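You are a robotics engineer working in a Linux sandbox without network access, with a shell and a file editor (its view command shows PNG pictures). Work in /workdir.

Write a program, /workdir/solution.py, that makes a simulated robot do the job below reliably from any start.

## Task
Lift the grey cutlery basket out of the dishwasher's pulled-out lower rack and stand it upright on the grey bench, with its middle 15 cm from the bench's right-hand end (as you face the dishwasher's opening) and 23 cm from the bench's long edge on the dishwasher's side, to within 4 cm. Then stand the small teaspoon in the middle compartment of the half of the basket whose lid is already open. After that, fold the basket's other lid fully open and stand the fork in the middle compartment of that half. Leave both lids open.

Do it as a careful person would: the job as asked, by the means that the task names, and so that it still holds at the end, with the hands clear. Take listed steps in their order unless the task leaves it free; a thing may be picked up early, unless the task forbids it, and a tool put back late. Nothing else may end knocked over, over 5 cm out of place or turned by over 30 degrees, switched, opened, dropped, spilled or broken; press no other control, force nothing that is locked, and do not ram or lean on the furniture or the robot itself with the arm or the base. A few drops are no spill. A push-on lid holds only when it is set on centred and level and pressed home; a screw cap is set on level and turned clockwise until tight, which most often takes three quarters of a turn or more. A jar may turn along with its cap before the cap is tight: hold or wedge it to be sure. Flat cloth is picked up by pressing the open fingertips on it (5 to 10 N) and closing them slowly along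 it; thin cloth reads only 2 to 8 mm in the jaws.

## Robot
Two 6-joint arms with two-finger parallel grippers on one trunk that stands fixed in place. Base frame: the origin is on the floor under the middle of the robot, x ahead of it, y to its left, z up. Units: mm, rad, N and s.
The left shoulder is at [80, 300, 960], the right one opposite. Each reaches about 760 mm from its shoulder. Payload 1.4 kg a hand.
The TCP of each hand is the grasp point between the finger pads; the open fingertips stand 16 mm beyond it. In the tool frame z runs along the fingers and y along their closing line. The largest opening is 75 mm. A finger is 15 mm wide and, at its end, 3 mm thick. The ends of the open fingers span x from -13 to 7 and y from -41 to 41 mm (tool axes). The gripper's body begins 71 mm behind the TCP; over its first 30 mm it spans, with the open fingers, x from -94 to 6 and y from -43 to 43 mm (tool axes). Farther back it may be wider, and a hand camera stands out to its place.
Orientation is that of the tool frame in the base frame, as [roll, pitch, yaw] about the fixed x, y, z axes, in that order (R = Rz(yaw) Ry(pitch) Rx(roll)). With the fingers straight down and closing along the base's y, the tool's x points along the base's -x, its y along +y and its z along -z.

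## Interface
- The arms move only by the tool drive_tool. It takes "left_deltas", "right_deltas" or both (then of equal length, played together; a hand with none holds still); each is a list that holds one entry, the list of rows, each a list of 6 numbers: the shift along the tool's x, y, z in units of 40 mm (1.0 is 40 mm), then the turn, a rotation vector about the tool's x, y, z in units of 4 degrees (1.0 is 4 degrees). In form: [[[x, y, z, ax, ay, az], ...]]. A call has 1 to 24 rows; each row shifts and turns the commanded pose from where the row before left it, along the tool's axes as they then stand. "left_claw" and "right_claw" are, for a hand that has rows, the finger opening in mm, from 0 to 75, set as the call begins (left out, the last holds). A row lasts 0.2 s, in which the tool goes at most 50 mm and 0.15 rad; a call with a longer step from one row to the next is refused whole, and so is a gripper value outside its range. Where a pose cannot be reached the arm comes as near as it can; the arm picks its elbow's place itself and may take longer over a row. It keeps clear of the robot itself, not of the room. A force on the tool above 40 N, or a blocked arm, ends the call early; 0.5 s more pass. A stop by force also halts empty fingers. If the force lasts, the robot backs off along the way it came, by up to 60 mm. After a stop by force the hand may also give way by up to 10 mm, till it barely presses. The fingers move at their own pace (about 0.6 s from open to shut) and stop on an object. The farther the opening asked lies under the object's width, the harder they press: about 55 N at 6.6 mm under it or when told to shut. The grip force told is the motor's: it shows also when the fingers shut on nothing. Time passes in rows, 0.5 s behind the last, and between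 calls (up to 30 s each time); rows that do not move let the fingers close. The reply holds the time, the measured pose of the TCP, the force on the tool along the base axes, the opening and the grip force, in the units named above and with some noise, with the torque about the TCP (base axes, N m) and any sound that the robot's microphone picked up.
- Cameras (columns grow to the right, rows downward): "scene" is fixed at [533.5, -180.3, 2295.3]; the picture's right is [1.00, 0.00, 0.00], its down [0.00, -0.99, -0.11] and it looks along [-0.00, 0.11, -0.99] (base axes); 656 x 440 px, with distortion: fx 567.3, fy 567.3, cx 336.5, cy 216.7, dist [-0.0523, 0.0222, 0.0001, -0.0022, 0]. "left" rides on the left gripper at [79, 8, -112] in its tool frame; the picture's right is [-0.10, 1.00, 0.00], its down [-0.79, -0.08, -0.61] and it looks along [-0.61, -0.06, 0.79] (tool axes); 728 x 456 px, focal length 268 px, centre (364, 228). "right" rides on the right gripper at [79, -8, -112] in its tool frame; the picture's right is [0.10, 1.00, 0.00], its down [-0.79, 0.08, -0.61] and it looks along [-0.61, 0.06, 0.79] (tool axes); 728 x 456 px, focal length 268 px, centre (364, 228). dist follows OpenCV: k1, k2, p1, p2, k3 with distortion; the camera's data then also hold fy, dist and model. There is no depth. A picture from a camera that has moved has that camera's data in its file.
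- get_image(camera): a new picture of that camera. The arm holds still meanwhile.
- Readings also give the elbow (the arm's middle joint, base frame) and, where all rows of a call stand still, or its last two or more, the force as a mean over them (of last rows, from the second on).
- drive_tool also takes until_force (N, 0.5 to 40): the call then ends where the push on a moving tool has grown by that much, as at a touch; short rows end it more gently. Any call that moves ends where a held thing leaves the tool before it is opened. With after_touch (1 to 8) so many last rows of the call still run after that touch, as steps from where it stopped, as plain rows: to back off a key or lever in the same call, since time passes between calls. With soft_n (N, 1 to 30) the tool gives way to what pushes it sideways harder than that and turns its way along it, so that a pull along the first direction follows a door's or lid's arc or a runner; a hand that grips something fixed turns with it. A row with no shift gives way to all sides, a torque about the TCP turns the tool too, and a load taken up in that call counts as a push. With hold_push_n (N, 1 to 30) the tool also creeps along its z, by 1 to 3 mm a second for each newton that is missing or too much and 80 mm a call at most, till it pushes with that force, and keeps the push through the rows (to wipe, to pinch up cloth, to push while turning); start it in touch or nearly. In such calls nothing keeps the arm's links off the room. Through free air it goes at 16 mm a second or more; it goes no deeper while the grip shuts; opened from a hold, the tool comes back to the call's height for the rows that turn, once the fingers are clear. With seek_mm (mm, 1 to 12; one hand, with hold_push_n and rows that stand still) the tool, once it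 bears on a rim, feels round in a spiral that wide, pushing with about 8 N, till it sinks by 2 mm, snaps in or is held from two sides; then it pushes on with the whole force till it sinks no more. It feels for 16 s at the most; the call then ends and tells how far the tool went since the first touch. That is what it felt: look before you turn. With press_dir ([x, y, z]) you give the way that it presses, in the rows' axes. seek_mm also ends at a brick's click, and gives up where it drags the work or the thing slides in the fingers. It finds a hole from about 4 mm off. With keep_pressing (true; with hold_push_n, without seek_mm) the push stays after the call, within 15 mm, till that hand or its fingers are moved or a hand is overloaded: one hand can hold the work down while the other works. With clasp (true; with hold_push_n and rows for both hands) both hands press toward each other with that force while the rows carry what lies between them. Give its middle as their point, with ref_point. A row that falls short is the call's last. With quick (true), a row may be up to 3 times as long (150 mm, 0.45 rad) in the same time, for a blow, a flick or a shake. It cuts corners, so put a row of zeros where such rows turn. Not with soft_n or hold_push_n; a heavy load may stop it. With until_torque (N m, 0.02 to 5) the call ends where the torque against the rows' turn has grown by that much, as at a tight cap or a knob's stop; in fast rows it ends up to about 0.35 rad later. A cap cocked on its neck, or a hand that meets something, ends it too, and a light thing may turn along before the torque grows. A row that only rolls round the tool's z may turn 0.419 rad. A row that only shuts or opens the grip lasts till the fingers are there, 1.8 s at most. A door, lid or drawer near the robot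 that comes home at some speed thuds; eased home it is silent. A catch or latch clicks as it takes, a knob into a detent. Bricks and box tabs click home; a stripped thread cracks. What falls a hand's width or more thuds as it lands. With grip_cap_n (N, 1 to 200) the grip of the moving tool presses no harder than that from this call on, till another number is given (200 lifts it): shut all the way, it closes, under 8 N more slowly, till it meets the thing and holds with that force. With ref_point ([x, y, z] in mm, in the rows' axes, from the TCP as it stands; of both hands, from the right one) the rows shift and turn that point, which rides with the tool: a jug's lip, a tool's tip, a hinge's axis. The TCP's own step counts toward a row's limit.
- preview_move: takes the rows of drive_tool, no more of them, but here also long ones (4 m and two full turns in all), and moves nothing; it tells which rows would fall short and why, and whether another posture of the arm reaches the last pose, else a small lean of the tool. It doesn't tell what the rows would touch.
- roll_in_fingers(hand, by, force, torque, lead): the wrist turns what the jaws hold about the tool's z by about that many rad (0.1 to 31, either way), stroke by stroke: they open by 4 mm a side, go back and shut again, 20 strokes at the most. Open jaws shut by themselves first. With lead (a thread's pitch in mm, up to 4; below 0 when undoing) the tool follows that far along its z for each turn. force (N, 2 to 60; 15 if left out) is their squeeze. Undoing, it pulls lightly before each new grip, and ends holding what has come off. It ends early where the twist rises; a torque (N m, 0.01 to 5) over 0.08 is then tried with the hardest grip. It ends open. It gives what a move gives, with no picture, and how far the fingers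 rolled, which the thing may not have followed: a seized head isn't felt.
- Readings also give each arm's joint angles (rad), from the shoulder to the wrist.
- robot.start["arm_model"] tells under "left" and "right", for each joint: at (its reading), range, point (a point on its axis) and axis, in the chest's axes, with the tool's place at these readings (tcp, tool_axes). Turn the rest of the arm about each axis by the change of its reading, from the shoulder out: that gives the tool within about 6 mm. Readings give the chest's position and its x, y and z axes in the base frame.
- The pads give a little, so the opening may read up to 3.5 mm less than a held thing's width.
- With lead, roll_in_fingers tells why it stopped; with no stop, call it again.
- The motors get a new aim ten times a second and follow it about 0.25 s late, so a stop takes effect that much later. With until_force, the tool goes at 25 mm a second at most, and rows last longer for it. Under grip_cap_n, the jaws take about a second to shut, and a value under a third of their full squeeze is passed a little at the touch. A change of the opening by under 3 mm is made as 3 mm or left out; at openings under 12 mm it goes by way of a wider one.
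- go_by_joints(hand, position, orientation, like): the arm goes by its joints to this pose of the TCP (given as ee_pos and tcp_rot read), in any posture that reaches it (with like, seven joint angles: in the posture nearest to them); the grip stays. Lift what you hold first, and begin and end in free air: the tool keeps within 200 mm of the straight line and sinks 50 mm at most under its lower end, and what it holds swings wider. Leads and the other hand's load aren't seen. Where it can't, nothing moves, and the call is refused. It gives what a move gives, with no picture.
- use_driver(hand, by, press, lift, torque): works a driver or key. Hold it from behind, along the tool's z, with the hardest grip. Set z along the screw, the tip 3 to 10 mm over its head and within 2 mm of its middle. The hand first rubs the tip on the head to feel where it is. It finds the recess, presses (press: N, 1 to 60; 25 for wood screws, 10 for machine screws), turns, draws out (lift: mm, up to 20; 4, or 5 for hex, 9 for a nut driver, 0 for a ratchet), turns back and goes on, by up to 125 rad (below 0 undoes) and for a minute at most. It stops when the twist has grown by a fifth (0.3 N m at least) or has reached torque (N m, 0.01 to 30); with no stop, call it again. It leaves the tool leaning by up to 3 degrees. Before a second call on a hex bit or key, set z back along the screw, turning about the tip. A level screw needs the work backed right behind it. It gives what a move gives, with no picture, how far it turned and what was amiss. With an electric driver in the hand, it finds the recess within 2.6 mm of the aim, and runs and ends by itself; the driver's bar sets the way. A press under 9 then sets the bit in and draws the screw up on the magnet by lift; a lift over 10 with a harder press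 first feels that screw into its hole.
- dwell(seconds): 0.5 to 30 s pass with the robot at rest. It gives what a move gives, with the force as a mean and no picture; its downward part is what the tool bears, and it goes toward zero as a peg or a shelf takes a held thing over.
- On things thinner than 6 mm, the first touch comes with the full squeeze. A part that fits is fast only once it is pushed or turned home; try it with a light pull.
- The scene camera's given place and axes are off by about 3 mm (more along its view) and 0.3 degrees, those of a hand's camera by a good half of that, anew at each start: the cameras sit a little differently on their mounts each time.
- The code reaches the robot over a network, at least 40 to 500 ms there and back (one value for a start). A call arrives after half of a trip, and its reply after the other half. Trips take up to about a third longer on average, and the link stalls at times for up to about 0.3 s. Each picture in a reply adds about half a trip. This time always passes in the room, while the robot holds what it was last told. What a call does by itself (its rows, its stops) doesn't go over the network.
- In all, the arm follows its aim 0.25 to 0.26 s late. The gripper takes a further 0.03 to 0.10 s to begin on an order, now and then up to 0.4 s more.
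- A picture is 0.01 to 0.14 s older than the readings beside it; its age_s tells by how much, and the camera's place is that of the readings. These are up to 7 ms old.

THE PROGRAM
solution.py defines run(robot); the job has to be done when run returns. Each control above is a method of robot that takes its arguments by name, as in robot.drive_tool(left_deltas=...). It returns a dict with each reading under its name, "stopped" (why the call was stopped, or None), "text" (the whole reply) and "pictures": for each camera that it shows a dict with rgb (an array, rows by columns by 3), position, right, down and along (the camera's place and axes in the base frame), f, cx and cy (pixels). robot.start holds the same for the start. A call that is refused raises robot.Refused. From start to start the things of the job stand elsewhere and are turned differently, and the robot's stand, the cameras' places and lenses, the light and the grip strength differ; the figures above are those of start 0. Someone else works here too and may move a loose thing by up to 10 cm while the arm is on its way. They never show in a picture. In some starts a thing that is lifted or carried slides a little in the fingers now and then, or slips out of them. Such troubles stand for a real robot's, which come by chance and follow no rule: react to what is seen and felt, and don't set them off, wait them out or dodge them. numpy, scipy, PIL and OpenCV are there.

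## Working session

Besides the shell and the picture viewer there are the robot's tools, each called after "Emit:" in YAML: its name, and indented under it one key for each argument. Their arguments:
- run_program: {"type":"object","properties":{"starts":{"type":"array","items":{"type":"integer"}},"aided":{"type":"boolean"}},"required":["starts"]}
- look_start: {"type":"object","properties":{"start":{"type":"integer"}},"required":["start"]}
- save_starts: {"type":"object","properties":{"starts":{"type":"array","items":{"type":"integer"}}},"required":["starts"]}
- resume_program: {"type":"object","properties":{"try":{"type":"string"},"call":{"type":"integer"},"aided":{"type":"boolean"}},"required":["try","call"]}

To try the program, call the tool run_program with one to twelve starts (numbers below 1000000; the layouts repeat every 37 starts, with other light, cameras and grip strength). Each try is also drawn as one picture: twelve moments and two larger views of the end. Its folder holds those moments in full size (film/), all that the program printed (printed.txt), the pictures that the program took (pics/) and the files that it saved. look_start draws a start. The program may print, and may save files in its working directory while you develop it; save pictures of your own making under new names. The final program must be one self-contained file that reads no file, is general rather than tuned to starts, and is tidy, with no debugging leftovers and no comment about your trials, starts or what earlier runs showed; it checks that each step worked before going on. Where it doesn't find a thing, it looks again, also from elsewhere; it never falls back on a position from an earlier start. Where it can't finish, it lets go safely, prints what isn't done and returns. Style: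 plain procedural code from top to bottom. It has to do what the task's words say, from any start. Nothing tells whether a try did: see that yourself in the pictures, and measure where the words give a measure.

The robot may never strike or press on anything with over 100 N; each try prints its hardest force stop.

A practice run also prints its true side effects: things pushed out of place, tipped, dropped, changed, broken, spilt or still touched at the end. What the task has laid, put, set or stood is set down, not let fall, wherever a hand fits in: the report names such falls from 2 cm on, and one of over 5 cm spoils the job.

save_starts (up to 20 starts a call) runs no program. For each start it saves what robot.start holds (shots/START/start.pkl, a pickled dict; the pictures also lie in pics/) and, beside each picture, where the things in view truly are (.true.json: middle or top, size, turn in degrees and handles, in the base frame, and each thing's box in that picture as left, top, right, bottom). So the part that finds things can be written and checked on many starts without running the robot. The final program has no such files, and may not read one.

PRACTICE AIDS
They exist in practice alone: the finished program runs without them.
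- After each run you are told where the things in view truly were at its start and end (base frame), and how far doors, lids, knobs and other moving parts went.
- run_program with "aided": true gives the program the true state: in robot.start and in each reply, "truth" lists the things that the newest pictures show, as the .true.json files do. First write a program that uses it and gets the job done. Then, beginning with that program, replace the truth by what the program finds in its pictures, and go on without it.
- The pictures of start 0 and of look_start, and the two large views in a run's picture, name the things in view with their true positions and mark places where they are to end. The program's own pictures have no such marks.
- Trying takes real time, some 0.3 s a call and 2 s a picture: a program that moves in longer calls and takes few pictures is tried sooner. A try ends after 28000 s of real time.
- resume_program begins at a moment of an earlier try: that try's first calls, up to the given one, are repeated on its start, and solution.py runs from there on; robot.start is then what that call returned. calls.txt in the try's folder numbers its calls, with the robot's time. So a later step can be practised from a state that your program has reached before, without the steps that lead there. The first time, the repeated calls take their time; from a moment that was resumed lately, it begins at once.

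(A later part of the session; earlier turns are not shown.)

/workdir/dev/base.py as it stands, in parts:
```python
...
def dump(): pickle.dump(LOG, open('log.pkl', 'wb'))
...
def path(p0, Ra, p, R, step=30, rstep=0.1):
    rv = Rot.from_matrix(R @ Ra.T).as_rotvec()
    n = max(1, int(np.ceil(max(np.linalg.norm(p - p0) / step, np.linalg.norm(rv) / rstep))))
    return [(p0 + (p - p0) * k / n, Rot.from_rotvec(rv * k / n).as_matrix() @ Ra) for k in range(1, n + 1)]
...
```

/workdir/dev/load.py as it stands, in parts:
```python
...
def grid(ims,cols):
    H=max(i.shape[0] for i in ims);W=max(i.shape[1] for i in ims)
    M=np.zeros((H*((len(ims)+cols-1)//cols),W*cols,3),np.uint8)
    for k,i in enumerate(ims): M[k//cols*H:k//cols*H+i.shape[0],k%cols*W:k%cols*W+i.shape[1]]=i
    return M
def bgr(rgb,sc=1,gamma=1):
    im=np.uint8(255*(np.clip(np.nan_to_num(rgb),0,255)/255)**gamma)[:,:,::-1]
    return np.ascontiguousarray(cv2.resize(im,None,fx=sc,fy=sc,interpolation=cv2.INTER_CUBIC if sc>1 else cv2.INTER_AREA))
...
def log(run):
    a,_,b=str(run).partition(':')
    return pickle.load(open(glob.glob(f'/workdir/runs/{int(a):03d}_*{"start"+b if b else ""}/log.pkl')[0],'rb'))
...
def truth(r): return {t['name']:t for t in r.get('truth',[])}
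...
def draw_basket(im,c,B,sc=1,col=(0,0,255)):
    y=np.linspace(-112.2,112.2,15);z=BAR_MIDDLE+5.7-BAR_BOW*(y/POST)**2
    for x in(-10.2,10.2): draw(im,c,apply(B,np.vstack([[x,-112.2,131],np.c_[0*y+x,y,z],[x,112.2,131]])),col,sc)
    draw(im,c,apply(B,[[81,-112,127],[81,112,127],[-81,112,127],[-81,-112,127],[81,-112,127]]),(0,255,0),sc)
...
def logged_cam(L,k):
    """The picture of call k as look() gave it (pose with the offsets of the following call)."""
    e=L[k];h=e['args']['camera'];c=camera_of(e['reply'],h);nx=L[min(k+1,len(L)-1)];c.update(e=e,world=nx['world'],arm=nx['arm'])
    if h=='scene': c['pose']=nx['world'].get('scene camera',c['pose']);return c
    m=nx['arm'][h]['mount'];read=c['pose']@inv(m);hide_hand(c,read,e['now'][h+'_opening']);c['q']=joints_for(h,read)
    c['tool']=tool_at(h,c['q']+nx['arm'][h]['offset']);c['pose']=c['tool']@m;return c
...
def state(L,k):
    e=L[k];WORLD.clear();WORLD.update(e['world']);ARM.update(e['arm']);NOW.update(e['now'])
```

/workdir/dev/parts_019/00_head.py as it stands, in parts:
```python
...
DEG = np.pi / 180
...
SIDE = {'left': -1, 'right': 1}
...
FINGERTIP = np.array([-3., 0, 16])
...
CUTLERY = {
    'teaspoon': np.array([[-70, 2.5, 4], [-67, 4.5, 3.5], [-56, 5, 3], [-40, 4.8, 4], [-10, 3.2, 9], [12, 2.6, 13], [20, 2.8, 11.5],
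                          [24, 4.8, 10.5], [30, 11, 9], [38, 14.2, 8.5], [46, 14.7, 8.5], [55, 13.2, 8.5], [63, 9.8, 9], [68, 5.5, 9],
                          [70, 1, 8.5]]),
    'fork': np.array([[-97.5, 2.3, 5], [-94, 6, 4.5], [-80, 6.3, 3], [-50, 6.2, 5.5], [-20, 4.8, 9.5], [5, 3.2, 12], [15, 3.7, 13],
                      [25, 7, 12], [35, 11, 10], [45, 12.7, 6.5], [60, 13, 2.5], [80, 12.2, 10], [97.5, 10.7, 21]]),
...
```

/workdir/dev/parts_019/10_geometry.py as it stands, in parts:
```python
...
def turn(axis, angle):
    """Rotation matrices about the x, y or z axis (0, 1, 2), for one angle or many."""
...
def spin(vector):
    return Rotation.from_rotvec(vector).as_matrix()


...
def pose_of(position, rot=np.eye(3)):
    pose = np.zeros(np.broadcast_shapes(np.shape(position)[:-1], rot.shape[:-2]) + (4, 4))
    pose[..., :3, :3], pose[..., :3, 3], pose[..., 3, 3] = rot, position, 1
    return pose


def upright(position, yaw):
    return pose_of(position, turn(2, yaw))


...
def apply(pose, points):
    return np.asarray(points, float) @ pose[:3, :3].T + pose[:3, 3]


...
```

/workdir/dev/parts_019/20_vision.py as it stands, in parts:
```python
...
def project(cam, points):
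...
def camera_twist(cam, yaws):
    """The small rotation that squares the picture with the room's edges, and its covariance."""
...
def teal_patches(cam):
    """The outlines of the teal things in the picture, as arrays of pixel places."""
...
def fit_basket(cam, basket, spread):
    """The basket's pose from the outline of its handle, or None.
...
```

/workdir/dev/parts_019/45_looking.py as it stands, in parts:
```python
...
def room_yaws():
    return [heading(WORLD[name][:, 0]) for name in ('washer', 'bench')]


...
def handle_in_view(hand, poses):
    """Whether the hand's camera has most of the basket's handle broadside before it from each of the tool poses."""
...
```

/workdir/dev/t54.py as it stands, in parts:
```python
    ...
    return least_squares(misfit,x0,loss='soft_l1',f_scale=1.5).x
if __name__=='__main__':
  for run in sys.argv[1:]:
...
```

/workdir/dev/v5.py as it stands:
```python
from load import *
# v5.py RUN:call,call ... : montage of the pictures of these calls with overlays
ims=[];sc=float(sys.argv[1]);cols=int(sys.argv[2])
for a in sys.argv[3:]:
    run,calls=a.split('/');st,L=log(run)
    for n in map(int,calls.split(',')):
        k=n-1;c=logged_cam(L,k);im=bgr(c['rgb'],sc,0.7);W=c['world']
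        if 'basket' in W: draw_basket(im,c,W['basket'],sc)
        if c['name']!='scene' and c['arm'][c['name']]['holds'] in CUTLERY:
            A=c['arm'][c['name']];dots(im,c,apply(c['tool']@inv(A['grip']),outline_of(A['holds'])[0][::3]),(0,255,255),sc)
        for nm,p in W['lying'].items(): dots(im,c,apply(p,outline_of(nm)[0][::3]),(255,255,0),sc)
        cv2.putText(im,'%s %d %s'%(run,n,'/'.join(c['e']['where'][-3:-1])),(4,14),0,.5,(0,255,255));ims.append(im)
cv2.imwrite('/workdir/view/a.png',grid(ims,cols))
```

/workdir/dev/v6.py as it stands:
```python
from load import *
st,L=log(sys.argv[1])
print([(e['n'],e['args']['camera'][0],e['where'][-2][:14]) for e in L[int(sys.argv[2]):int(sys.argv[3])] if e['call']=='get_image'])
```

```bash
cd /workdir; export OMP_NUM_THREADS=1 OPENBLAS_NUM_THREADS=1; cat > dev/t71.py <<'E'
from load import *
for run in sys.argv[1:]:
    st,L=log(run);g0={}
    for k,e in enumerate(L):
        for h in SIDE:
            A=e['arm'][h]
            if A.get('holds') in CUTLERY:
                g0.setdefault(h,A['grip'])
                if e['call']=='get_image' and e['args']['camera']==h:
                    t=truth(e['reply']).get(A['holds'])
                    if not t: continue
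                    state(L,k)
                    c=logged_cam(L,k);P=c['tool']@inv(g0[h])
                    tw,cov=camera_twist(c,room_yaws());R=spin(tw)@P[:3,:3]
                    print(run,e['n'],h[0],A['holds'][:4],e['where'][-2][:10],'t',e['now']['t'],'open',e['now'][h+'_opening'],'tilt true %d nominal %.0f squared %.0f'%(t['tilt'],np.arccos(P[2,2])/DEG,np.arccos(R[2,2])/DEG),'twist(piece axes)',tw@P[:3,:3]/DEG,'sd',np.sqrt(np.diag(P[:3,:3].T@cov@P[:3,:3]))/DEG)
            else: g0.pop(h,None)
E
python3 dev/t71.py 17:5 18:0 18:8 19:13 19:21 19:30 17:12
```

```text
17:5 99 l teas sight_held t 186.8 open 6.2 tilt true 5 nominal 0 squared 0 twist(piece axes) [ 0.2 -0.  -0.1] sd [0.1 0.1 0. ]
17:5 195 l teas sight_held t 351.2 open 7.7 tilt true 2 nominal 0 squared 1 twist(piece axes) [ 0.3 -0.6  0.1] sd [0.3 0.2 0.2]
17:5 198 l teas look_from t 358.9 open 7.7 tilt true 73 nominal 72 squared 72 twist(piece axes) [-0.2 -0.4 -0.1] sd [0.1 0.1 0. ]
17:5 200 l teas sight_held t 361.9 open 7.7 tilt true 92 nominal 91 squared 90 twist(piece axes) [-0.7 -0.6 -0.2] sd [0.  0.1 0.1]
17:5 205 l teas put_in_bas t 368.6 open 7.7 tilt true 86 nominal 86 squared 85 twist(piece axes) [ 0.  -0.8 -0.4] sd [0.1 0.1 0.1]
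17:5 225 l teas put_in_bas t 388.9 open 7.7 tilt true 85 nominal 87 squared 86 twist(piece axes) [-9.7 -1.3  0.2] sd [0.2 0.1 0. ]
17:5 267 l fork sight_held t 470.3 open 7.9 tilt true 1 nominal 0 squared 1 twist(piece axes) [-0.4 -0.7  0.1] sd [0.1 0.1 0.1]
17:5 428 r fork sight_held t 791.7 open 10.3 tilt true 3 nominal 0 squared 1 twist(piece axes) [0.2 0.5 1.4] sd [0.2 0.1 0.4]
17:5 431 r fork look_from t 802.5 open 10.3 tilt true 110 nominal 94 squared 94 twist(piece axes) [-0.1  0.7  0.8] sd [0.  0.1 0.1]
17:5 434 r fork sight_held t 808.0 open 10.3 tilt true 95 nominal 90 squared 90 twist(piece axes) [ 0.2 -0.   0.2] sd [0.1 0.1 0.1]
17:5 438 r fork put_in_bas t 815.4 open 10.3 tilt true 103 nominal 98 squared 98 twist(piece axes) [-0.2 -0.1  0.3] sd [0.  0.1 0.1]
17:5 450 r fork put_in_bas t 828.5 open 10.3 tilt true 102 nominal 99 squared 99 twist(piece axes) [-0.2 -0.1  0.1] sd [0.1 0.1 0.1]
18:0 74 l teas sight_held t 149.9 open 7.8 tilt true 4 nominal 0 squared 3 twist(piece axes) [-2.7  0.5  1.8] sd [0.2 0.3 0.2]
18:0 77 l teas look_from t 159.8 open 7.8 tilt true 76 nominal 75 squared 75 twist(piece axes) [ 0.3 -0.2 -0.1] sd [0.1 0.1 0.1]
18:0 79 l teas sight_held t 162.1 open 7.8 tilt true 89 nominal 88 squared 88 twist(piece axes) [ 0.2 -0.3 -0.3] sd [0.  0.1 0.1]
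18:0 83 l teas put_in_bas t 167.8 open 7.8 tilt true 91 nominal 90 squared 90 twist(piece axes) [ 0.1 -0.3 -0.2] sd [0.1 0.  0.1]
18:0 99 l teas put_in_bas t 185.7 open 7.8 tilt true 90 nominal 90 squared 90 twist(piece axes) [ 0.2 -0.3 -0.1] sd [0.1 0.1 0. ]
18:0 142 l fork sight_held t 270.0 open 14.6 tilt true 1 nominal 0 squared 2 twist(piece axes) [-1.2  0.2  0.2] sd [0.2 0.1 0.1]
18:0 215 r fork sight_held t 408.9 open 9.9 tilt true 1 nominal 1 squared 0 twist(piece axes) [ 0.3  0.4 -0.1] sd [0.2 0.1 0.3]
18:0 219 r fork look_from t 423.4 open 9.9 tilt true 93 nominal 92 squared 92 twist(piece axes) [0.4 0.2 0.5] sd [0.  0.1 0.1]
18:0 221 r fork sight_held t 427.5 open 9.9 tilt true 90 nominal 89 squared 89 twist(piece axes) [0.3 0.3 0.3] sd [0.  0.1 0.1]
18:0 226 r fork put_in_bas t 433.5 open 9.9 tilt true 92 nominal 90 squared 91 twist(piece axes) [0.3 0.5 0.4] sd [0.  0.1 0.1]
18:0 238 r fork put_in_bas t 447.3 open 9.9 tilt true 91 nominal 92 squared 92 twist(piece axes) [0.1 0.2 0.1] sd [0.1 0.1 0.2]
18:8 32 l fork sight_held t 65.5 open 8.2 tilt true 1 nominal 0 squared 1 twist(piece axes) [-0.3 -0.5 -0.6] sd [0.1 0.2 0.2]
18:8 102 l teas sight_held t 177.5 open 6.3 tilt true 2 nominal 0 squared 0 twist(piece axes) [ 0.   0.3 -0. ] sd [0.1 0.1 0.1]
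18:8 165 l teas sight_held t 290.6 open 7.8 tilt true 1 nominal 0 squared 6 twist(piece axes) [-3.5  5.1  5.2] sd [0.1 0.3 0.3]
18:8 168 l teas look_from t 301.4 open 7.5 tilt true 62 nominal 56 squared 56 twist(piece axes) [ 0.2 -0.7  0. ] sd [0.1 0.1 0.1]
18:8 171 l teas sight_held t 305.5 open 7.5 tilt true 91 nominal 85 squared 85 twist(piece axes) [ 0.1 -0.3  0.3] sd [0.1 0.1 0.1]
18:8 176 l teas put_in_bas t 310.7 open 7.5 tilt true 91 nominal 84 squared 84 twist(piece axes) [ 0.2 -0.4  0.2] sd [0.1 0.  0.1]
18:8 191 l teas put_in_bas t 323.8 open 7.5 tilt true 90 nominal 85 squared 85 twist(piece axes) [ 0.4 -0.5  0.2] sd [0.1 0.1 0. ]
18:8 232 l fork sight_held t 401.6 open 8.2 tilt true 0 nominal 0 squared 0 twist(piece axes) [0.2 0.1 0.1] sd [0.2 0.1 0.1]
18:8 290 r fork sight_held t 500.4 open 9.5 tilt true 4 nominal 0 squared 0 twist(piece axes) [-0.4 -0.3 -0.3] sd [0.2 0.1 0.1]
18:8 293 r fork look_from t 508.3 open 9.5 tilt true 75 nominal 70 squared 70 twist(piece axes) [-0.2 -0.1  0.2] sd [0.1 0.1 0.1]
18:8 297 r fork sight_held t 512.8 open 9.5 tilt true 93 nominal 89 squared 89 twist(piece axes) [ 0.3  0.  -0. ] sd [0.2 0.1 0.1]
18:8 300 r fork put_in_bas t 518.4 open 9.5 tilt true 92 nominal 88 squared 88 twist(piece axes) [-0.1 -0.1 -0.1] sd [0.1 0.1 0.1]
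18:8 312 r fork put_in_bas t 529.4 open 9.5 tilt true 92 nominal 90 squared 91 twist(piece axes) [ 0.   0.  -0.1] sd [0.1 0.1 0.1]
19:13 84 l teas sight_held t 180.3 open 1.9 tilt true 83 nominal 0 squared 1 twist(piece axes) [ 0.1 -0.9 -0.1] sd [0.5 0.3 0.1]
19:13 157 l teas sight_held t 339.5 open 6.4 tilt true 176 nominal 0 squared 3 twist(piece axes) [ 0.1 -3.4  2.4] sd [0.2 0.5 0.3]
19:13 192 l teas sight_held t 393.9 open 8.2 tilt true 176 nominal 0 squared 1 twist(piece axes) [ 0.  -0.5 -0.2] sd [0.3 0.1 0.2]
19:13 195 l teas look_from t 404.5 open 8.2 tilt true 119 nominal 58 squared 58 twist(piece axes) [ 0.4 -0.5  0.3] sd [0.1 0.1 0. ]
19:13 197 l teas sight_held t 408.2 open 8.2 tilt true 88 nominal 88 squared 88 twist(piece axes) [ 0.8 -0.3  0.4] sd [0.1 0.1 0.1]
19:13 202 l teas poise_piec t 415.1 open 8.2 tilt true 89 nominal 87 squared 87 twist(piece axes) [ 0.3 -0.4  0.6] sd [0.  0.1 0.1]
19:13 257 l fork sight_held t 529.1 open 9.1 tilt true 0 nominal 0 squared 0 twist(piece axes) [ 0.2 -0.1 -0. ] sd [0.1 0.1 0.1]
19:13 301 r fork sight_held t 601.3 open 9.1 tilt true 1 nominal 0 squared 2 twist(piece axes) [ 0.3  1.8 -0.3] sd [0.1 0.1 0.1]
19:13 304 r fork look_from t 611.6 open 9.1 tilt true 49 nominal 43 squared 43 twist(piece axes) [ 0.  -0.2 -0.1] sd [0.1 0.1 0.1]
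19:13 307 r fork sight_held t 618.2 open 9.1 tilt true 98 nominal 91 squared 92 twist(piece axes) [ 0.1  0.4 -0.4] sd [0.2 0.1 0.1]
19:13 310 r fork poise_piec t 624.2 open 9.1 tilt true 81 nominal 70 squared 70 twist(piece axes) [-0.2 -0.  -0.3] sd [0.1 0.1 0.1]
19:21 81 l teas sight_held t 139.5 open 7.4 tilt true 2 nominal 1 squared 10 twist(piece axes) [-4.9  8.2  0.8] sd [0.1 0.4 0.3]
19:21 113 l teas sight_held t 179.1 open 7.8 tilt true 1 nominal 1 squared 1 twist(piece axes) [-0.8  0.5  0.8] sd [0.4 0.2 0.2]
19:21 116 l teas look_from t 186.4 open 7.6 tilt true 76 nominal 70 squared 70 twist(piece axes) [-0.   0.2  0.1] sd [0.1 0.1 0.1]
19:21 118 l teas sight_held t 190.4 open 7.1 tilt true 95 nominal 90 squared 90 twist(piece axes) [-0.1  0.2  0.1] sd [0.1 0.1 0.1]
19:21 122 l teas poise_piec t 194.5 open 7.1 tilt true 96 nominal 91 squared 90 twist(piece axes) [ 0.3 -0.3 -0.1] sd [0.1 0.1 0.1]
19:21 173 l fork sight_held t 278.1 open 9.0 tilt true 2 nominal 0 squared 0 twist(piece axes) [ 0.1  0.1 -0. ] sd [0.1 0.  0.2]
19:21 213 r fork sight_held t 329.2 open 9.2 tilt true 2 nominal 0 squared 1 twist(piece axes) [0.2 1.  0.1] sd [0.2 0.1 0.1]
19:21 216 r fork look_from t 340.2 open 9.2 tilt true 68 nominal 65 squared 65 twist(piece axes) [ 0.1  0.  -0.1] sd [0.1 0.1 0.1]
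19:21 219 r fork sight_held t 344.7 open 9.2 tilt true 99 nominal 95 squared 96 twist(piece axes) [ 0.5  0.4 -0.1] sd [0.1 0.1 0.1]
19:21 223 r fork poise_piec t 351.6 open 9.2 tilt true 81 nominal 77 squared 77 twist(piece axes) [ 0.1  0.  -0.1] sd [0.1 0.1 0.1]
19:30 69 l teas sight_held t 127.8 open 7.8 tilt true 4 nominal 0 squared 0 twist(piece axes) [ 0.2 -0.2  0.3] sd [0.1 0.1 0.2]
19:30 116 l teas sight_held t 189.3 open 7.8 tilt true 5 nominal 0 squared 12 twist(piece axes) [-3.6 11.2  5.2] sd [0.  0.2 0.2]
19:30 119 l teas look_from t 199.1 open 7.8 tilt true 79 nominal 77 squared 77 twist(piece axes) [-0.6  0.3 -0. ] sd [0.2 0.1 0.1]
19:30 122 l teas sight_held t 204.4 open 7.8 tilt true 92 nominal 90 squared 90 twist(piece axes) [ 0.5 -0.3 -0.3] sd [0.1 0.1 0.1]
19:30 126 l teas poise_piec t 208.6 open 7.8 tilt true 90 nominal 89 squared 89 twist(piece axes) [ 0.1 -0.3 -0.5] sd [0.1 0.1 0.1]
19:30 178 l fork sight_held t 309.6 open 9.4 tilt true 1 nominal 0 squared 1 twist(piece axes) [-0.6 -0.8  0.2] sd [0.2 0.2 0.1]
19:30 215 r fork sight_held t 359.2 open 10.4 tilt true 3 nominal 1 squared 1 twist(piece axes) [-0.9  0.1  0.2] sd [0.2 0.1 0.1]
19:30 218 r fork look_from t 369.1 open 10.4 tilt true 62 nominal 61 squared 60 twist(piece axes) [-0.1 -0.5 -0.3] sd [0.1 0.1 0.1]
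19:30 287 r fork sight_held t 499.2 open 10.4 tilt true 2 nominal 0 squared 1 twist(piece axes) [-0.9 -0.1 -0.2] sd [0.2 0.1 0.1]
19:30 290 r fork look_from t 508.7 open 10.4 tilt true 63 nominal 60 squared 60 twist(piece axes) [-0.6 -0.4  0.1] sd [0.2 0.1 0.1]
19:30 292 r fork sight_held t 513.0 open 10.4 tilt true 97 nominal 94 squared 94 twist(piece axes) [ 0.2 -0.3 -0.5] sd [0.1 0.1 0.1]
19:30 296 r fork poise_piec t 519.6 open 10.4 tilt true 91 nominal 89 squared 88 twist(piece axes) [-0.  -0.5  0.5] sd [0.1 0.1 0.1]
17:12 74 l teas sight_held t 132.6 open 6.3 tilt true 7 nominal 0 squared 1 twist(piece axes) [-0.2 -0.4 -0.1] sd [0.1 0.1 0.1]
17:12 136 l teas sight_held t 230.4 open 7.7 tilt true 4 nominal 0 squared 1 twist(piece axes) [ 0.  -0.9  0.5] sd [0.2 0.2 0.2]
17:12 139 l teas look_from t 239.6 open 7.7 tilt true 92 nominal 90 squared 90 twist(piece axes) [-0.4  0.1  0.1] sd [0.1 0.1 0.1]
17:12 142 l teas sight_held t 244.5 open 7.7 tilt true 90 nominal 88 squared 88 twist(piece axes) [ 0.3 -0.7  0.1] sd [0.1 0.1 0.1]
17:12 147 l teas put_in_bas t 251.4 open 7.7 tilt true 84 nominal 82 squared 81 twist(piece axes) [ 0.3 -0.9  0.5] sd [0.1 0.1 0.1]
17:12 162 l teas put_in_bas t 264.4 open 7.7 tilt true 84 nominal 82 squared 81 twist(piece axes) [ 0.2 -0.8  0.4] sd [0.2 0.1 0.1]
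17:12 211 l fork sight_held t 341.8 open 9.4 tilt true 1 nominal 0 squared 0 twist(piece axes) [-0.2  0.1  0.3] sd [0.4 0.3 0.1]
17:12 214 l fork look_from t 350.1 open 9.4 tilt true 26 nominal 25 squared 25 twist(piece axes) [0.1 0.4 0.1] sd [0.1 0.1 0. ]
17:12 219 l fork sight_held t 363.4 open 9.4 tilt true 100 nominal 100 squared 100 twist(piece axes) [ 1.4  0.  -1.9] sd [0.  0.1 0.1]
17:12 222 l fork put_in_bas t 368.4 open 9.4 tilt true 103 nominal 103 squared 103 twist(piece axes) [ 1.5  0.1 -1.9] sd [0.  0.1 0.1]
17:12 271 l fork sight_held t 453.5 open 9.8 tilt true 1 nominal 0 squared 1 twist(piece axes) [ 0.4 -0.1  0.4] sd [0.3 0.3 0.1]
17:12 274 l fork look_from t 461.8 open 9.8 tilt true 36 nominal 37 squared 37 twist(piece axes) [0.2 0.3 0. ] sd [0.1 0.1 0. ]
17:12 278 l fork sight_held t 471.3 open 9.8 tilt true 100 nominal 100 squared 100 twist(piece axes) [ 1.4  0.2 -1.9] sd [0.1 0.1 0.1]
17:12 285 l fork put_in_bas t 481.9 open 9.4 tilt true 83 nominal 93 squared 93 twist(piece axes) [ 0.6  0.1 -2.1] sd [0.  0.1 0.1]
17:12 331 l fork sight_held t 563.0 open 9.4 tilt true 1 nominal 0 squared 1 twist(piece axes) [ 0.4 -0.1  0.2] sd [0.3 0.2 0.1]
17:12 334 l fork look_from t 570.5 open 9.4 tilt true 40 nominal 41 squared 40 twist(piece axes) [ 0.4 -1.1  0. ] sd [0.1 0.1 0.1]
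17:12 336 l fork sight_held t 576.3 open 9.4 tilt true 107 nominal 105 squared 107 twist(piece axes) [ 1.6  1.3 -4.7] sd [0.1 0.1 0.1]
17:12 341 l fork put_in_bas t 583.0 open 9.4 tilt true 102 nominal 100 squared 102 twist(piece axes) [ 1.2  1.4 -2.4] sd [0.  0.1 0.1]
17:12 357 l fork put_in_bas t 597.5 open 9.4 tilt true 103 nominal 101 squared 103 twist(piece axes) [-1.1  1.7 -2.9] sd [0.1 0.  0. ]
```

```bash
cd /workdir; export OMP_NUM_THREADS=1 OPENBLAS_NUM_THREADS=1; python3 dev/v6.py 19:30 190 324; python3 dev/v5.py 0.9 3 19:30/218,249,290 18:0/238,99 17:5/450; head -60 runs/019_start30/printed.txt | cut -c1-200
```

```text
[(195, 's', 'look_from_abov'), (199, 'r', 'look_from'), (203, 'r', 'pick_up'), (215, 'r', 'sight_held_pie'), (218, 'r', 'look_from'), (219, 's', 'confirm_basket'), (241, 's', 'look_from_abov'), (243, 'l', 'look_from'), (245, 's', 'look_from_abov'), (249, 'r', 'look_from'), (252, 's', 'look_from_abov'), (254, 'l', 'look_from'), (256, 's', 'look_from_abov'), (260, 'r', 'look_from'), (268, 'r', 'pick_up'), (287, 'r', 'sight_held_pie'), (290, 'r', 'look_from'), (292, 'r', 'sight_held_pie'), (296, 'r', 'poise_piece'), (316, 's', 'look_from_abov'), (318, 'r', 'look_from'), (320, 's', 'look_from_abov'), (322, 'l', 'look_from'), (324, 's', 'look_from_abov')]
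find teaspoon [518.2 159.2 710. ] {'fork': array([368.1, 292.2]), 'teaspoon': array([512.6, 141.7])}
basket off by [ 365.4 -190.8  127.5]
stand [320.7 -34.4 710. ] -95.29999999999998 worth 23.08795166015625 23.08795166015625 8
room for fork 36.0 36.0
room for teaspoon 18.149343490600586 16.028579711914062
carry right [-57.   0.   0.] 1.0 3.0 [320.7 -34.4 710. ] -95.29999999999998 23.60650634765625
basket seen [ 4.1 -4.2  0.3] [   64.4  -135.  22358. ]
23 lifted r t 49.9 p [ 696.  -236.1 1218.9] err [  2.8   1.6 -32.2] [-0.7  5.2  0. ] F [-8.0, -1.3, -7.0] open 13.3
26 foot miss [ -5.4  -3.6 207. ] r t 62.6 p [ 323.6  -29.7 1130.1] err [  2.5   0.6 -11.2] [-1.1  2.1 -0.6] F [1.1, 0.4, -0.2] open 13.3
held miss [-2.6  6.2  0. ] 1.5137691641436817
28 foot miss [ -6.5  -3.9 189.9] r t 63.9 p [ 326.7  -36.8 1112.9] err [  2.9  -0.  -11.6] [-1.1  2.5 -0.8] F [1.5, 0.1, 0.3] open 13.3
29 foot miss [ -8.6  -3.9 131.2] r t 65.3 p [ 324.1  -37.2 1054.3] err [  0.3  -0.4 -10.7] [-1.   2.4 -0.9] F [0.7, 0.8, -2.4] open 13.3
held miss [ 0.6 -0.4  0. ] 0.05053199499505496
31 foot miss [-8.  -3.8 75.6] r t 67.0 p [323.8 -36.7 998.6] err [  0.6  -0.3 -10.4] [-1.   2.3 -0.9] F [0.6, 0.8, 1.6] open 13.3
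32 foot miss [-9.2 -4.  31.6] r t 68.5 p [322.2 -37.  954.6] err [-1.  -0.6 -9.1] [-0.9  2.2 -0.9] F [0.8, 0.4, 0.9] open 13.3
41 touch r t 76.0 p [323.3 -36.6 929.6] err [ 0.1 -0.2  1.9] [ 0.1  0.6 -0.2] F [-4.1, -0.8, 5.4] open 13.3
42 righted r t 77.2 p [323.3 -46.4 928.2] err [1.2 1.3 4.4] [ 0.2  0.4 -0.4] F [1.3, 2.2, 2.7] open 13.3
44 let go r t 79.6 p [323.4 -46.2 928.6] err [0.1 0.2 0.4] [ 0.1  0.2 -0. ] F [0.2, 0.2, 1.0] open 36.2
basket off by [-4.6  4.5  0. ]
basket off by [-7.   4.5  0.1]
basket seen [ -5.7 -11.6  -3.8] [   71.3    39.2 22555.9]
lids [ 1.  89.5]
basket off by [-4.5  4.4  0. ]
teaspoon options 11l56/-48 11l64/-48 [-63.1 -63.9]
relay teaspoon 18.149343490600586 left [587.1 219.2 710. ] -80.30000000000003 [ 0.7  0.  -0.7] 0.0
teaspoon seen [508.7 140.7 710.1] 16.13066675904432
teaspoon tracked [504.2 142.2 707.1] 16.200692815942237 0.3266406425037452
65 touch l t 123.4 p [446.1 124.9 720.8] err [ 0.4 -0.3  5.1] [0.  0.2 0.4] F [-4.6, 2.0, 7.1] open 50.2
sits [-57.8  -2.6  13.8] [-60.9   0.   14.6] 7.8
in hand 0.0 [ 0. -0.  0.] [ 0. -0.  0.] tip [ 0. -0.  0.]
in hand 0.0 [ 0. -0.  0.] [ 0. -0.  0.] tip [ 0. -0.  0.]
basket off by [-4.4  4.4  0. ]
teaspoon options 11l56/-48 11l64/-48 [30. 30.]
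teaspoon seen [582.7 226.2 717.2] -80.41843151969444
teaspoon tracked [582.7 227.2 716.3] -80.70393241117534 0.2895534781653549
112 touch l t 184.8 p [577.1 282.4 716. ] err [ 3.1  1.5 10.9] [-0.2 -0.6 -0.2] F [-13.2, -4.1, 5.9] open 50.0
sits [-54.5   3.2   0.2] [-54.5   0.   18.9] 7.8
in hand 0.65 [11.3 -1.9  0.2] [ 0.1 -0.2  0.5] tip [11.3 -1.3  0.4]
in hand 0.66 [10.8 -1.8  0.5] [ 0.8 -1.6  0.6] tip [10.5 -1.2  2.5]
basket seen [ -5.  -14.5   1.7] [   73.4    13.7 22563.1]
in hand 0.43 [1.4 0.8 0.2] [ 0.4 -0.  -0.2] tip [1.4 0.4 0.2]
in hand 0.44 [ 7.   1.2 -9.6] [0.7 8.2 0.2] tip [  7.5   1.5 -19.7]
basket seen [ 1.2 -0.1  7. ] [   75.5    17.4 22515.1]
standing 14.40240478515625 [-54.5  -0.3 149.8]
basket seen [-2.6 -5.5 -0.6] [   67.5    40.2 22524.1]
127 foot [-41.4  -0.6 138.3] l t 210.2 p [325.   -5.4 993.2] err [ 1.3 -0.1  0.4] [-0.4 -0.1 -0. ] F [1.8, 0.9, 2.5] open 7.8
129 foot [-42.6  -1.  102.5] l t 212.5 p [324.7  -5.1 957.5] err [ 1.   0.1 -0.4] [-0.  -0.1  0.1] F [-2.2, 2.3, -0.1] open 7.8
130 foot [-43.2  -3.   63.9] l t 213.9 p [322.8  -5.  918.8] err [-0.9  0.3  1. ] [ 0.2 -0.2  0.1] F [-1.2, 3.9, 2.2] open 7.8
131 foot [-42.3  -3.   29.4] l t 215.3 p [322.9  -5.9 884.4] err [-0.8 -0.7  1.6] [ 0.2 -0.2  0.1] F [0.0, 0.5, 2.8] open 7.8
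141 touch [-35.9   4.1  -4. ] l t 223.5 p [326.9 -10.2 850.8] err [ 3.2 -4.9  7.9] [-1.  -1.3  0.1] F [-0.5, 0.8, 3.9] open 7.8
basket off by [-4.5  4.3  0. ]
basket seen [-3.1 -6.9 -0.9] [   63.9  -123.5 22480.4]
lids [ 1.8 86.5]
lid plan 29.936925680210898 right [-55.2   5.6 -13. ]
154 swept r t 260.0 p [321.6 -80.6 908.2] err [ 1.1 -0.4 -1.1] [-0.1  0.1 -0.4] F [-3.1, -3.3, 2.1] open 0.0
basket off by [-6.9  8.1  0.1]
basket seen [-0.  -7.7 -1.2] [   66.5  -126.4 22432.3]
lids [88.  86.5]
basket off by [-3.8  7.6  0.1]
fork options 13r74/-56 13r56/-72 13r64/-72 13r56/-56 13r64/-56 [-205.2 -205.2 -205.2 -205.2 -205.2]
```

View /workdir/view/a.png

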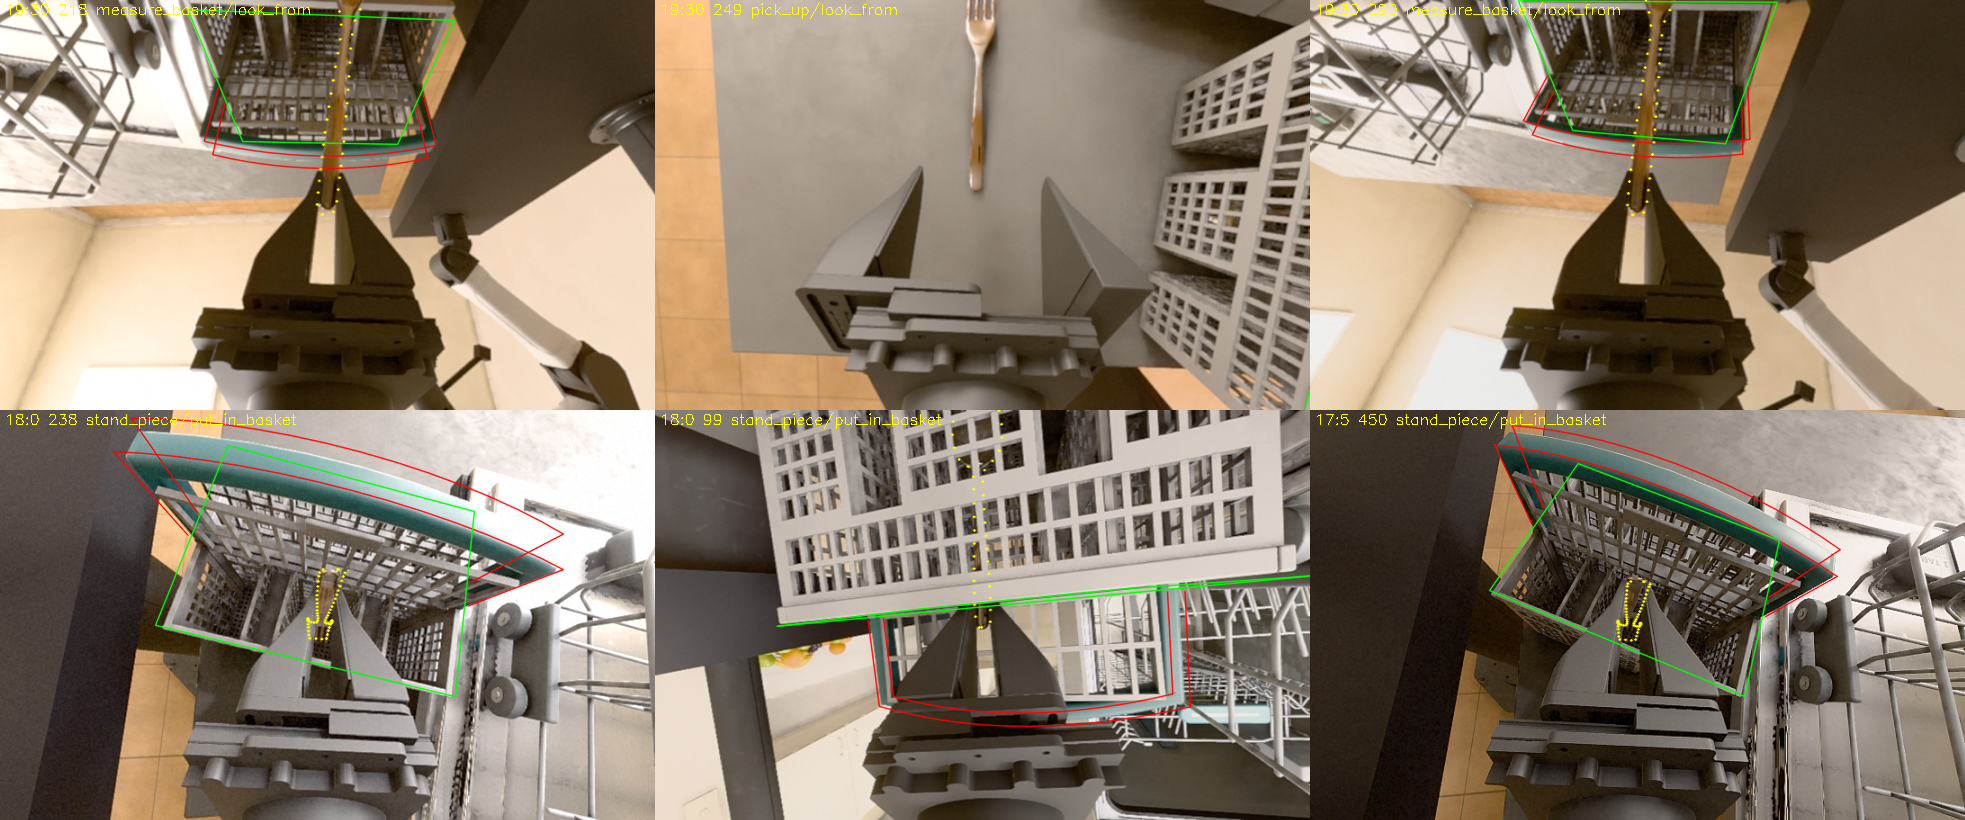

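```bash
cd /workdir; export OMP_NUM_THREADS=1 OPENBLAS_NUM_THREADS=1; python3 - <<'E'
import sys;sys.path.insert(0,'dev')
from load import *
st,L=log('19:30')
for k in (217,289):
    for t in L[k]['reply']['truth']: print(t)
    print()
print(json.load(open('/workdir/shots/0/pics/000_right.true.json')))
E
ls runs/019_start30 runs/019_start30/pics | head -30
```

```text
{'name': 'cutlery basket', 'centre': [326.0, -42.0, 819.0], 'size': [164.0, 227.0, 219.0], 'yaw': -95.0, 'tilt': 0, 'foot_top_z': [710.0, 929.0], 'handles': [[326.0, -42.0, 922.0]]}
{'name': 'loading bench', 'top': [1000.0, 85.0, 710.0], 'size': [1620.0, 710.0], 'yaw': -180.0}
{'name': 'teaspoon', 'centre': [344.0, -14.0, 781.0], 'size': [140.0, 29.0, 14.0], 'yaw': 140.0, 'tilt': 78, 'foot_top_z': [710.0, 851.0], 'handles': [[348.0, -17.0, 799.0]]}
{'name': 'basket middle left well', 'top': [329.0, -3.0, 713.0], 'size': [72.0, 56.0], 'yaw': -95.0}
{'name': 'right basket lid', 'centre': [324.0, -56.0, 874.0], 'handles': [[324.0, -59.0, 913.0]], 'moves': 'turns', 'axis': [-1.0, 0.09, 0.0], 'pivot': [324.0, -54.0, 838.0], 'now': 86.0, 'shut_open': [0.0, 86.0]}
{'name': 'fork', 'centre': [304.0, -139.0, 924.0], 'size': [195.0, 25.0, 22.0], 'yaw': -107.0, 'tilt': 62, 'foot_top_z': [832.0, 1016.0], 'handles': [[308.0, -124.0, 947.0]]}
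{'name': 'basket middle right well', 'top': [322.0, -81.0, 713.0], 'size': [72.0, 56.0], 'yaw': -95.0}
{'name': 'left basket lid', 'centre': [327.0, -27.0, 874.0], 'handles': [[327.0, -25.0, 913.0]], 'moves': 'turns', 'axis': [1.0, -0.09, 0.0], 'pivot': [327.0, -30.0, 838.0], 'now': 85.9, 'shut_open': [0.0, 86.0]}

{'name': 'cutlery basket', 'centre': [326.0, -42.0, 819.0], 'size': [164.0, 227.0, 219.0], 'yaw': -95.0, 'tilt': 0, 'foot_top_z': [710.0, 929.0], 'handles': [[326.0, -42.0, 922.0]]}
{'name': 'loading bench', 'top': [1000.0, 85.0, 710.0], 'size': [1620.0, 710.0], 'yaw': -180.0}
{'name': 'teaspoon', 'centre': [344.0, -14.0, 781.0], 'size': [140.0, 29.0, 14.0], 'yaw': 140.0, 'tilt': 78, 'foot_top_z': [710.0, 851.0], 'handles': [[348.0, -17.0, 799.0]]}
{'name': 'basket middle left well', 'top': [329.0, -3.0, 713.0], 'size': [72.0, 56.0], 'yaw': -95.0}
{'name': 'right basket lid', 'centre': [324.0, -56.0, 874.0], 'handles': [[324.0, -59.0, 913.0]], 'moves': 'turns', 'axis': [-1.0, 0.09, 0.0], 'pivot': [324.0, -54.0, 838.0], 'now': 86.0, 'shut_open': [0.0, 86.0]}
{'name': 'fork', 'centre': [286.0, -139.0, 940.0], 'size': [195.0, 25.0, 22.0], 'yaw': -93.0, 'tilt': 63, 'foot_top_z': [847.0, 1032.0], 'handles': [[287.0, -123.0, 962.0]]}
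{'name': 'basket middle right well', 'top': [322.0, -81.0, 713.0], 'size': [72.0, 56.0], 'yaw': -95.0}
{'name': 'left basket lid', 'centre': [327.0, -27.0, 874.0], 'handles': [[327.0, -25.0, 913.0]], 'moves': 'turns', 'axis': [1.0, -0.09, 0.0], 'pivot': [327.0, -30.0, 838.0], 'now': 85.9, 'shut_open': [0.0, 86.0]}

{'time_s': 0.0, 'things': [{'name': 'cutlery basket', 'centre': [696.0, -236.0, 946.0], 'size': [164.0, 227.0, 219.0], 'yaw': 165.0, 'tilt': 0, 'foot_top_z': [837.0, 1056.0], 'handles': [[696.0, -236.0, 1049.0]], 'box': [453, 414, 508, 456]}, {'name': 'loading bench', 'top': [1000.0, 85.0, 710.0], 'size': [1620.0, 710.0], 'yaw': -180.0}, {'name': 'teaspoon', 'centre': [428.0, 250.0, 717.0], 'size': [140.0, 29.0, 14.0], 'yaw': -57.0, 'tilt': 0, 'foot_top_z': [710.0, 724.0], 'handles': [[417.0, 266.0, 717.0]], 'box': [723, 254, 728, 264]}, {'name': 'right basket lid', 'centre': [649.0, -224.0, 965.0], 'handles': [[612.0, -214.0, 965.0]], 'moves': 'turns', 'axis': [0.26, 0.97, 0.0], 'pivot': [685.0, -233.0, 965.0], 'now': -0.0, 'shut_open': [0.0, 86.0]}, {'name': 'fork', 'centre': [223.0, 226.0, 721.0], 'size': [195.0, 25.0, 22.0], 'yaw': 66.0, 'tilt': 0, 'foot_top_z': [710.0, 732.0], 'handles': [[212.0, 201.0, 717.0]]}, {'name': 'basket middle right well', 'top': [659.0, -226.0, 840.0], 'size': [72.0, 56.0], 'yaw': 165.0}, {'name': 'steel dishwasher lower rack', 'centre': [710.0, -292.0, 880.0], 'handles': [[766.0, -88.0, 1020.0]], 'moves': 'slides', 'axis': [0.26, 0.97, 0.0], 'now': 525.0, 'shut_open': [0.0, 525.0], 'box': [0, 239, 631, 456]}, {'name': 'left basket lid', 'centre': [710.0, -240.0, 1001.0], 'handles': [[713.0, -240.0, 1040.0]], 'moves': 'turns', 'axis': [-0.26, -0.97, 0.0], 'pivot': [708.0, -239.0, 965.0], 'now': 86.0, 'shut_open': [0.0, 86.0]},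 {'name': 'steel dishwasher door', 'centre': [717.0, -266.0, 764.0], 'handles': [[776.0, -44.0, 742.0], [801.0, 47.0, 766.0]], 'moves': 'turns', 'axis': [-0.97, 0.26, 0.0], 'pivot': [640.0, -557.0, 785.0], 'now': 90.0, 'shut_open': [0.0, 90.0], 'box': [94, 169, 683, 456]}]}
runs/019_start30:
calls.txt
film
film.png
log.pkl
pics
printed.txt
solution.py

runs/019_start30/pics:
000_left.json
000_left.png
000_right.json
000_right.png
000_scene.json
000_scene.png
004_scene.json
004_scene.png
005_left.json
005_left.png
006_right.json
006_right.png
007_scene.json
007_scene.png
010_left.json
010_left.png
013_scene.json
013_scene.png
016_right.json
016_right.png
```

```bash
cd /workdir; export OMP_NUM_THREADS=1 OPENBLAS_NUM_THREADS=1; cat > dev/v8.py <<'E'
from load import *
# v8.py RUN/call,.. : zoom on the handle: teal outlines (yellow), prior (blue), fit (red)
ims=[];sc=2
for a in sys.argv[1:]:
    run,calls=a.split('/');st,L=log(run)
    for n in map(int,calls.split(',')):
        k=n-1;c=logged_cam(L,k);im=bgr(c['rgb'],sc,0.7);B=L[k]['world']['basket']
        F=fit_basket(c,B,[14,14,10,0.004,0.004,0.02])
        for o in teal_patches(c):
            for p in o[::2]: cv2.circle(im,tuple(np.int32((p+.5)*sc).tolist()),0,(0,255,255))
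        draw_basket(im,c,B,sc,(255,0,0))
        if F is not None: draw_basket(im,c,F,sc)
        uv=project(c,apply(B,[[0,0,190]]))[0]*sc;x=int(np.clip(uv[0]-480,0,im.shape[1]-960));y=int(np.clip(uv[1]-200,0,im.shape[0]-360))
        im=np.ascontiguousarray(im[y:y+360,x:x+960]);cv2.putText(im,'%s %d %s'%(run,n,None if F is None else (inv(B)@F)[:3,3]),(4,14),0,.5,(0,255,255));ims.append(im)
cv2.imwrite('/workdir/view/a.png',grid(ims,2))
E
python3 dev/v8.py 19:30/218,290,292,296 19:13/307,310
```

```text
(no output)
```

View /workdir/view/a.png

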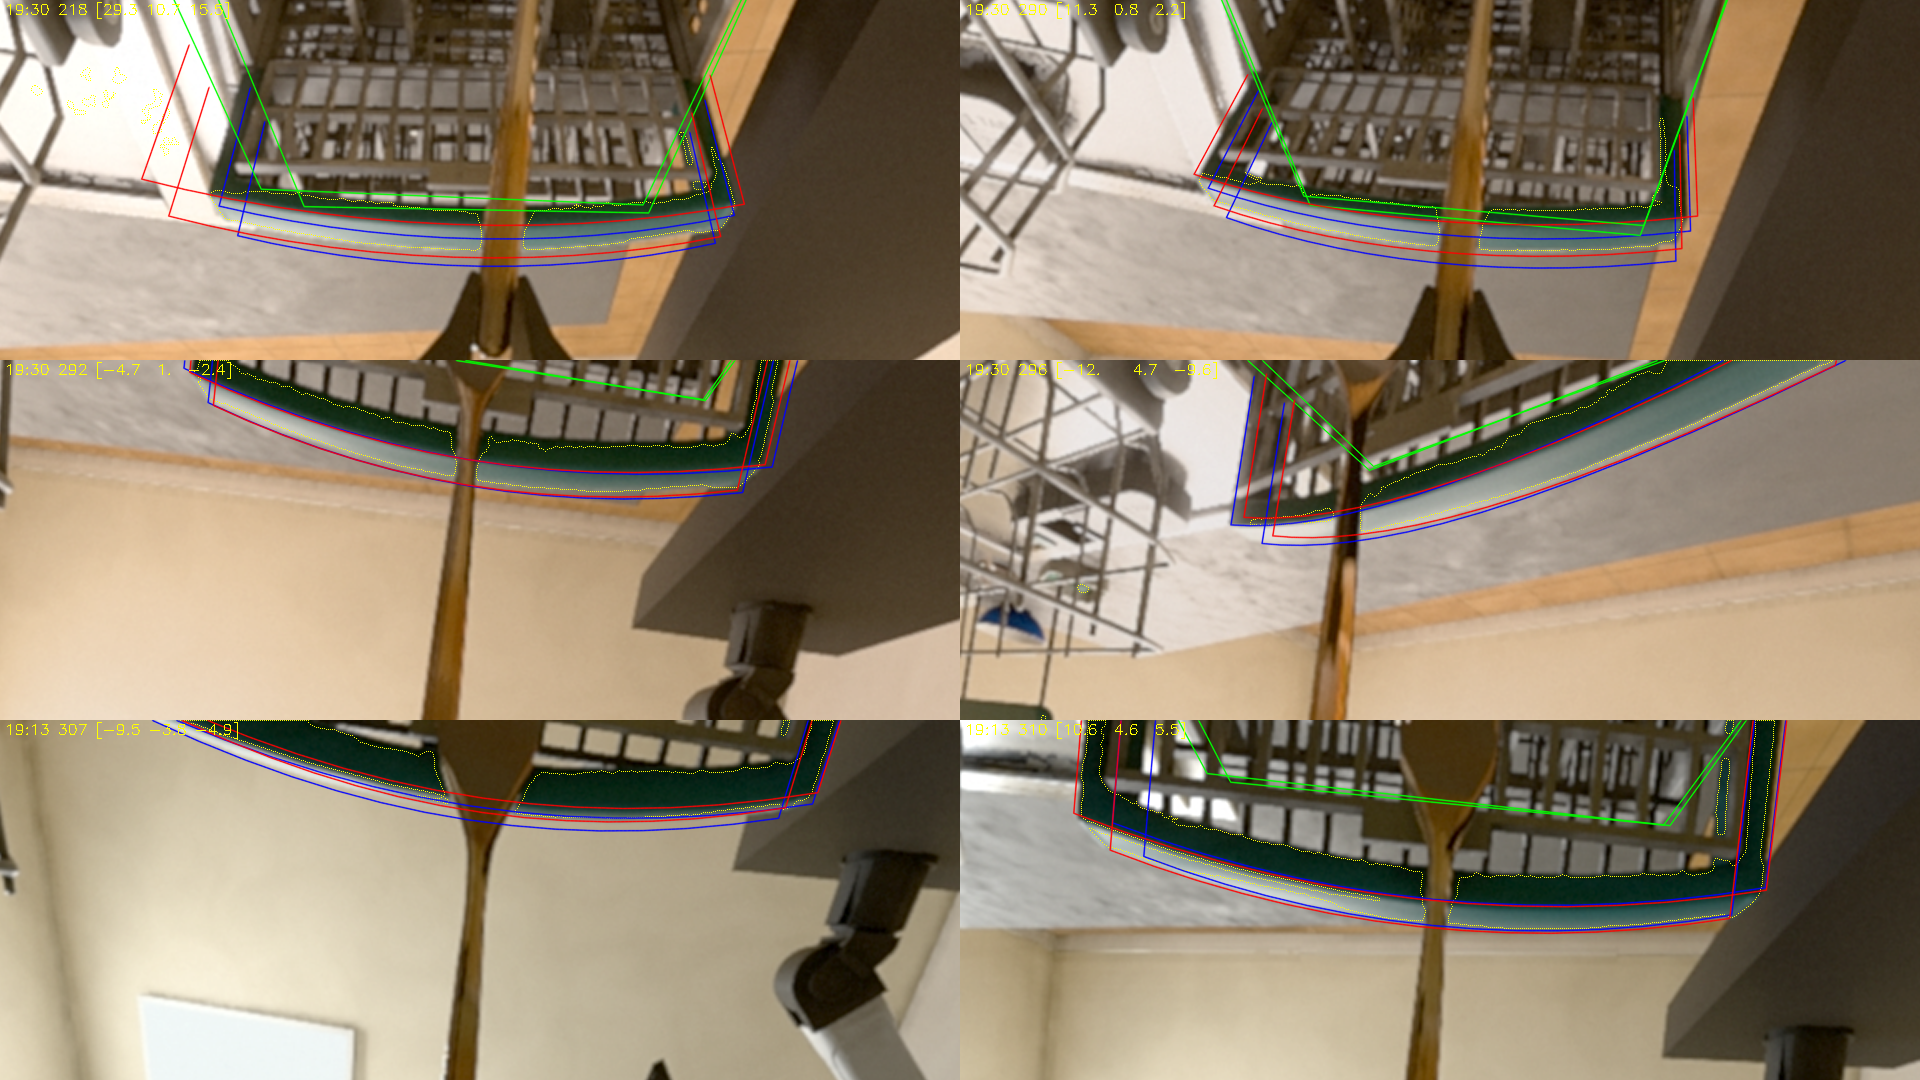

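```bash
cd /workdir; export OMP_NUM_THREADS=1 OPENBLAS_NUM_THREADS=1; cat > dev/t72.py <<'E'
from load import *
import os
# dataset of hand pictures of the basket with the true basket and the hand-frame error where a piece is held
out=[]
for d in sorted(glob.glob('/workdir/runs/0[1-9][0-9]_start*')):
    r=int(d.split('/')[-1][:3]);s=d.split('start')[-1]
    if r<15 or not os.path.exists(d+'/log.pkl'): continue
    st,L=log(f'{r}:{s}');g0={};tb=None
    for k,e in enumerate(L):
        for h in SIDE:
            if e['arm'][h].get('holds') in CUTLERY: g0.setdefault(h,e['arm'][h]['grip'])
            else: g0.pop(h,None)
        if e['call']!='get_image': continue
        h=e['args']['camera'];T=truth(e['reply']);b=T.get('cutlery basket')
        if not b or 'basket' not in e['world']: continue
        w=e['where']
        if h!='scene' and not ({'measure_basket','take_basket','put_in_basket','slide_basket'}&set(w)): continue
        c=logged_cam(L,k);state(L,k)
        if h!='scene' and 'measure_basket' not in w and not handle_in_view(h,c['tool'][None])[0]: continue
        TB=upright([b['centre'][0],b['centre'][1],b['foot_top_z'][0]],b['yaw']*DEG);err=None
        if h in g0 and e['arm'][h]['holds'] in T:
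            nm=e['arm'][h]['holds'];t=T[nm];P=c['tool']@inv(g0[h]);piv=apply(g0[h],FINGERTIP)
            d_=t['tilt']*DEG-np.arccos(P[2,2])
            if abs(d_)<12*DEG and P[2,0]<-0.7:
                P=P@pose_of(piv,turn(1,d_))@pose_of(-piv);err=np.array(t['centre'])-apply(P,[0,0,11 if nm=='fork' else 7])
        out.append(dict(tag=f"{r}:{s}/{e['n']}",name=h,rgb=np.uint8(c['rgb']),mask=np.isnan(c['light'][...,0]),lens=c['lens'],dist=c['dist'],pose=c['pose'],prior=e['world']['basket'],true=TB,tilt=b['tilt'],err=err,where=w[-3:],holds=e['arm'].get(h,{}).get('holds'),axis=P[:3,0] if err is not None else None))
pickle.dump(out,open('/workdir/dev/baskets.pkl','wb'));print(len(out),sum(o['name']!='scene' for o in out),sum(o['err'] is not None for o in out))
E
python3 dev/t72.py
cat > dev/t73.py <<'E'
from load import *
D=pickle.load(open('/workdir/dev/baskets.pkl','rb'))
def cam_of(o):
    rgb=np.float32(o['rgb']);light=np.log(cv2.GaussianBlur(rgb,(0,0),0.6)+8);light=5*light-4*light.mean(2,keepdims=True);light[o['mask']]=np.nan
    return dict(name=o['name'],rgb=rgb,light=light,lens=o['lens'],dist=o['dist'],pose=o['pose'])
if __name__=='__main__':
    ims=[]
    for o in [o for o in D if o['name']!='scene'][::9][:20]:
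        r,g,b=cv2.split(np.log(cv2.GaussianBlur(np.float32(o['rgb']),(0,0),0.8)+6))
        T=np.minimum(g,b+0.4)-r;T-=np.percentile(T[T<0.16],75)
        im=np.uint8(np.clip((T+0.3)/0.8,0,1)*255);im=cv2.cvtColor(im,cv2.COLOR_GRAY2BGR);im=cv2.resize(im,None,fx=.55,fy=.55,interpolation=cv2.INTER_AREA);cv2.putText(im,o['tag'],(4,14),0,.5,(0,255,255));ims.append(im)
    cv2.imwrite('/workdir/view/a.png',grid(ims,5))
E
python3 dev/t73.py
```

```text
413 130 47
```

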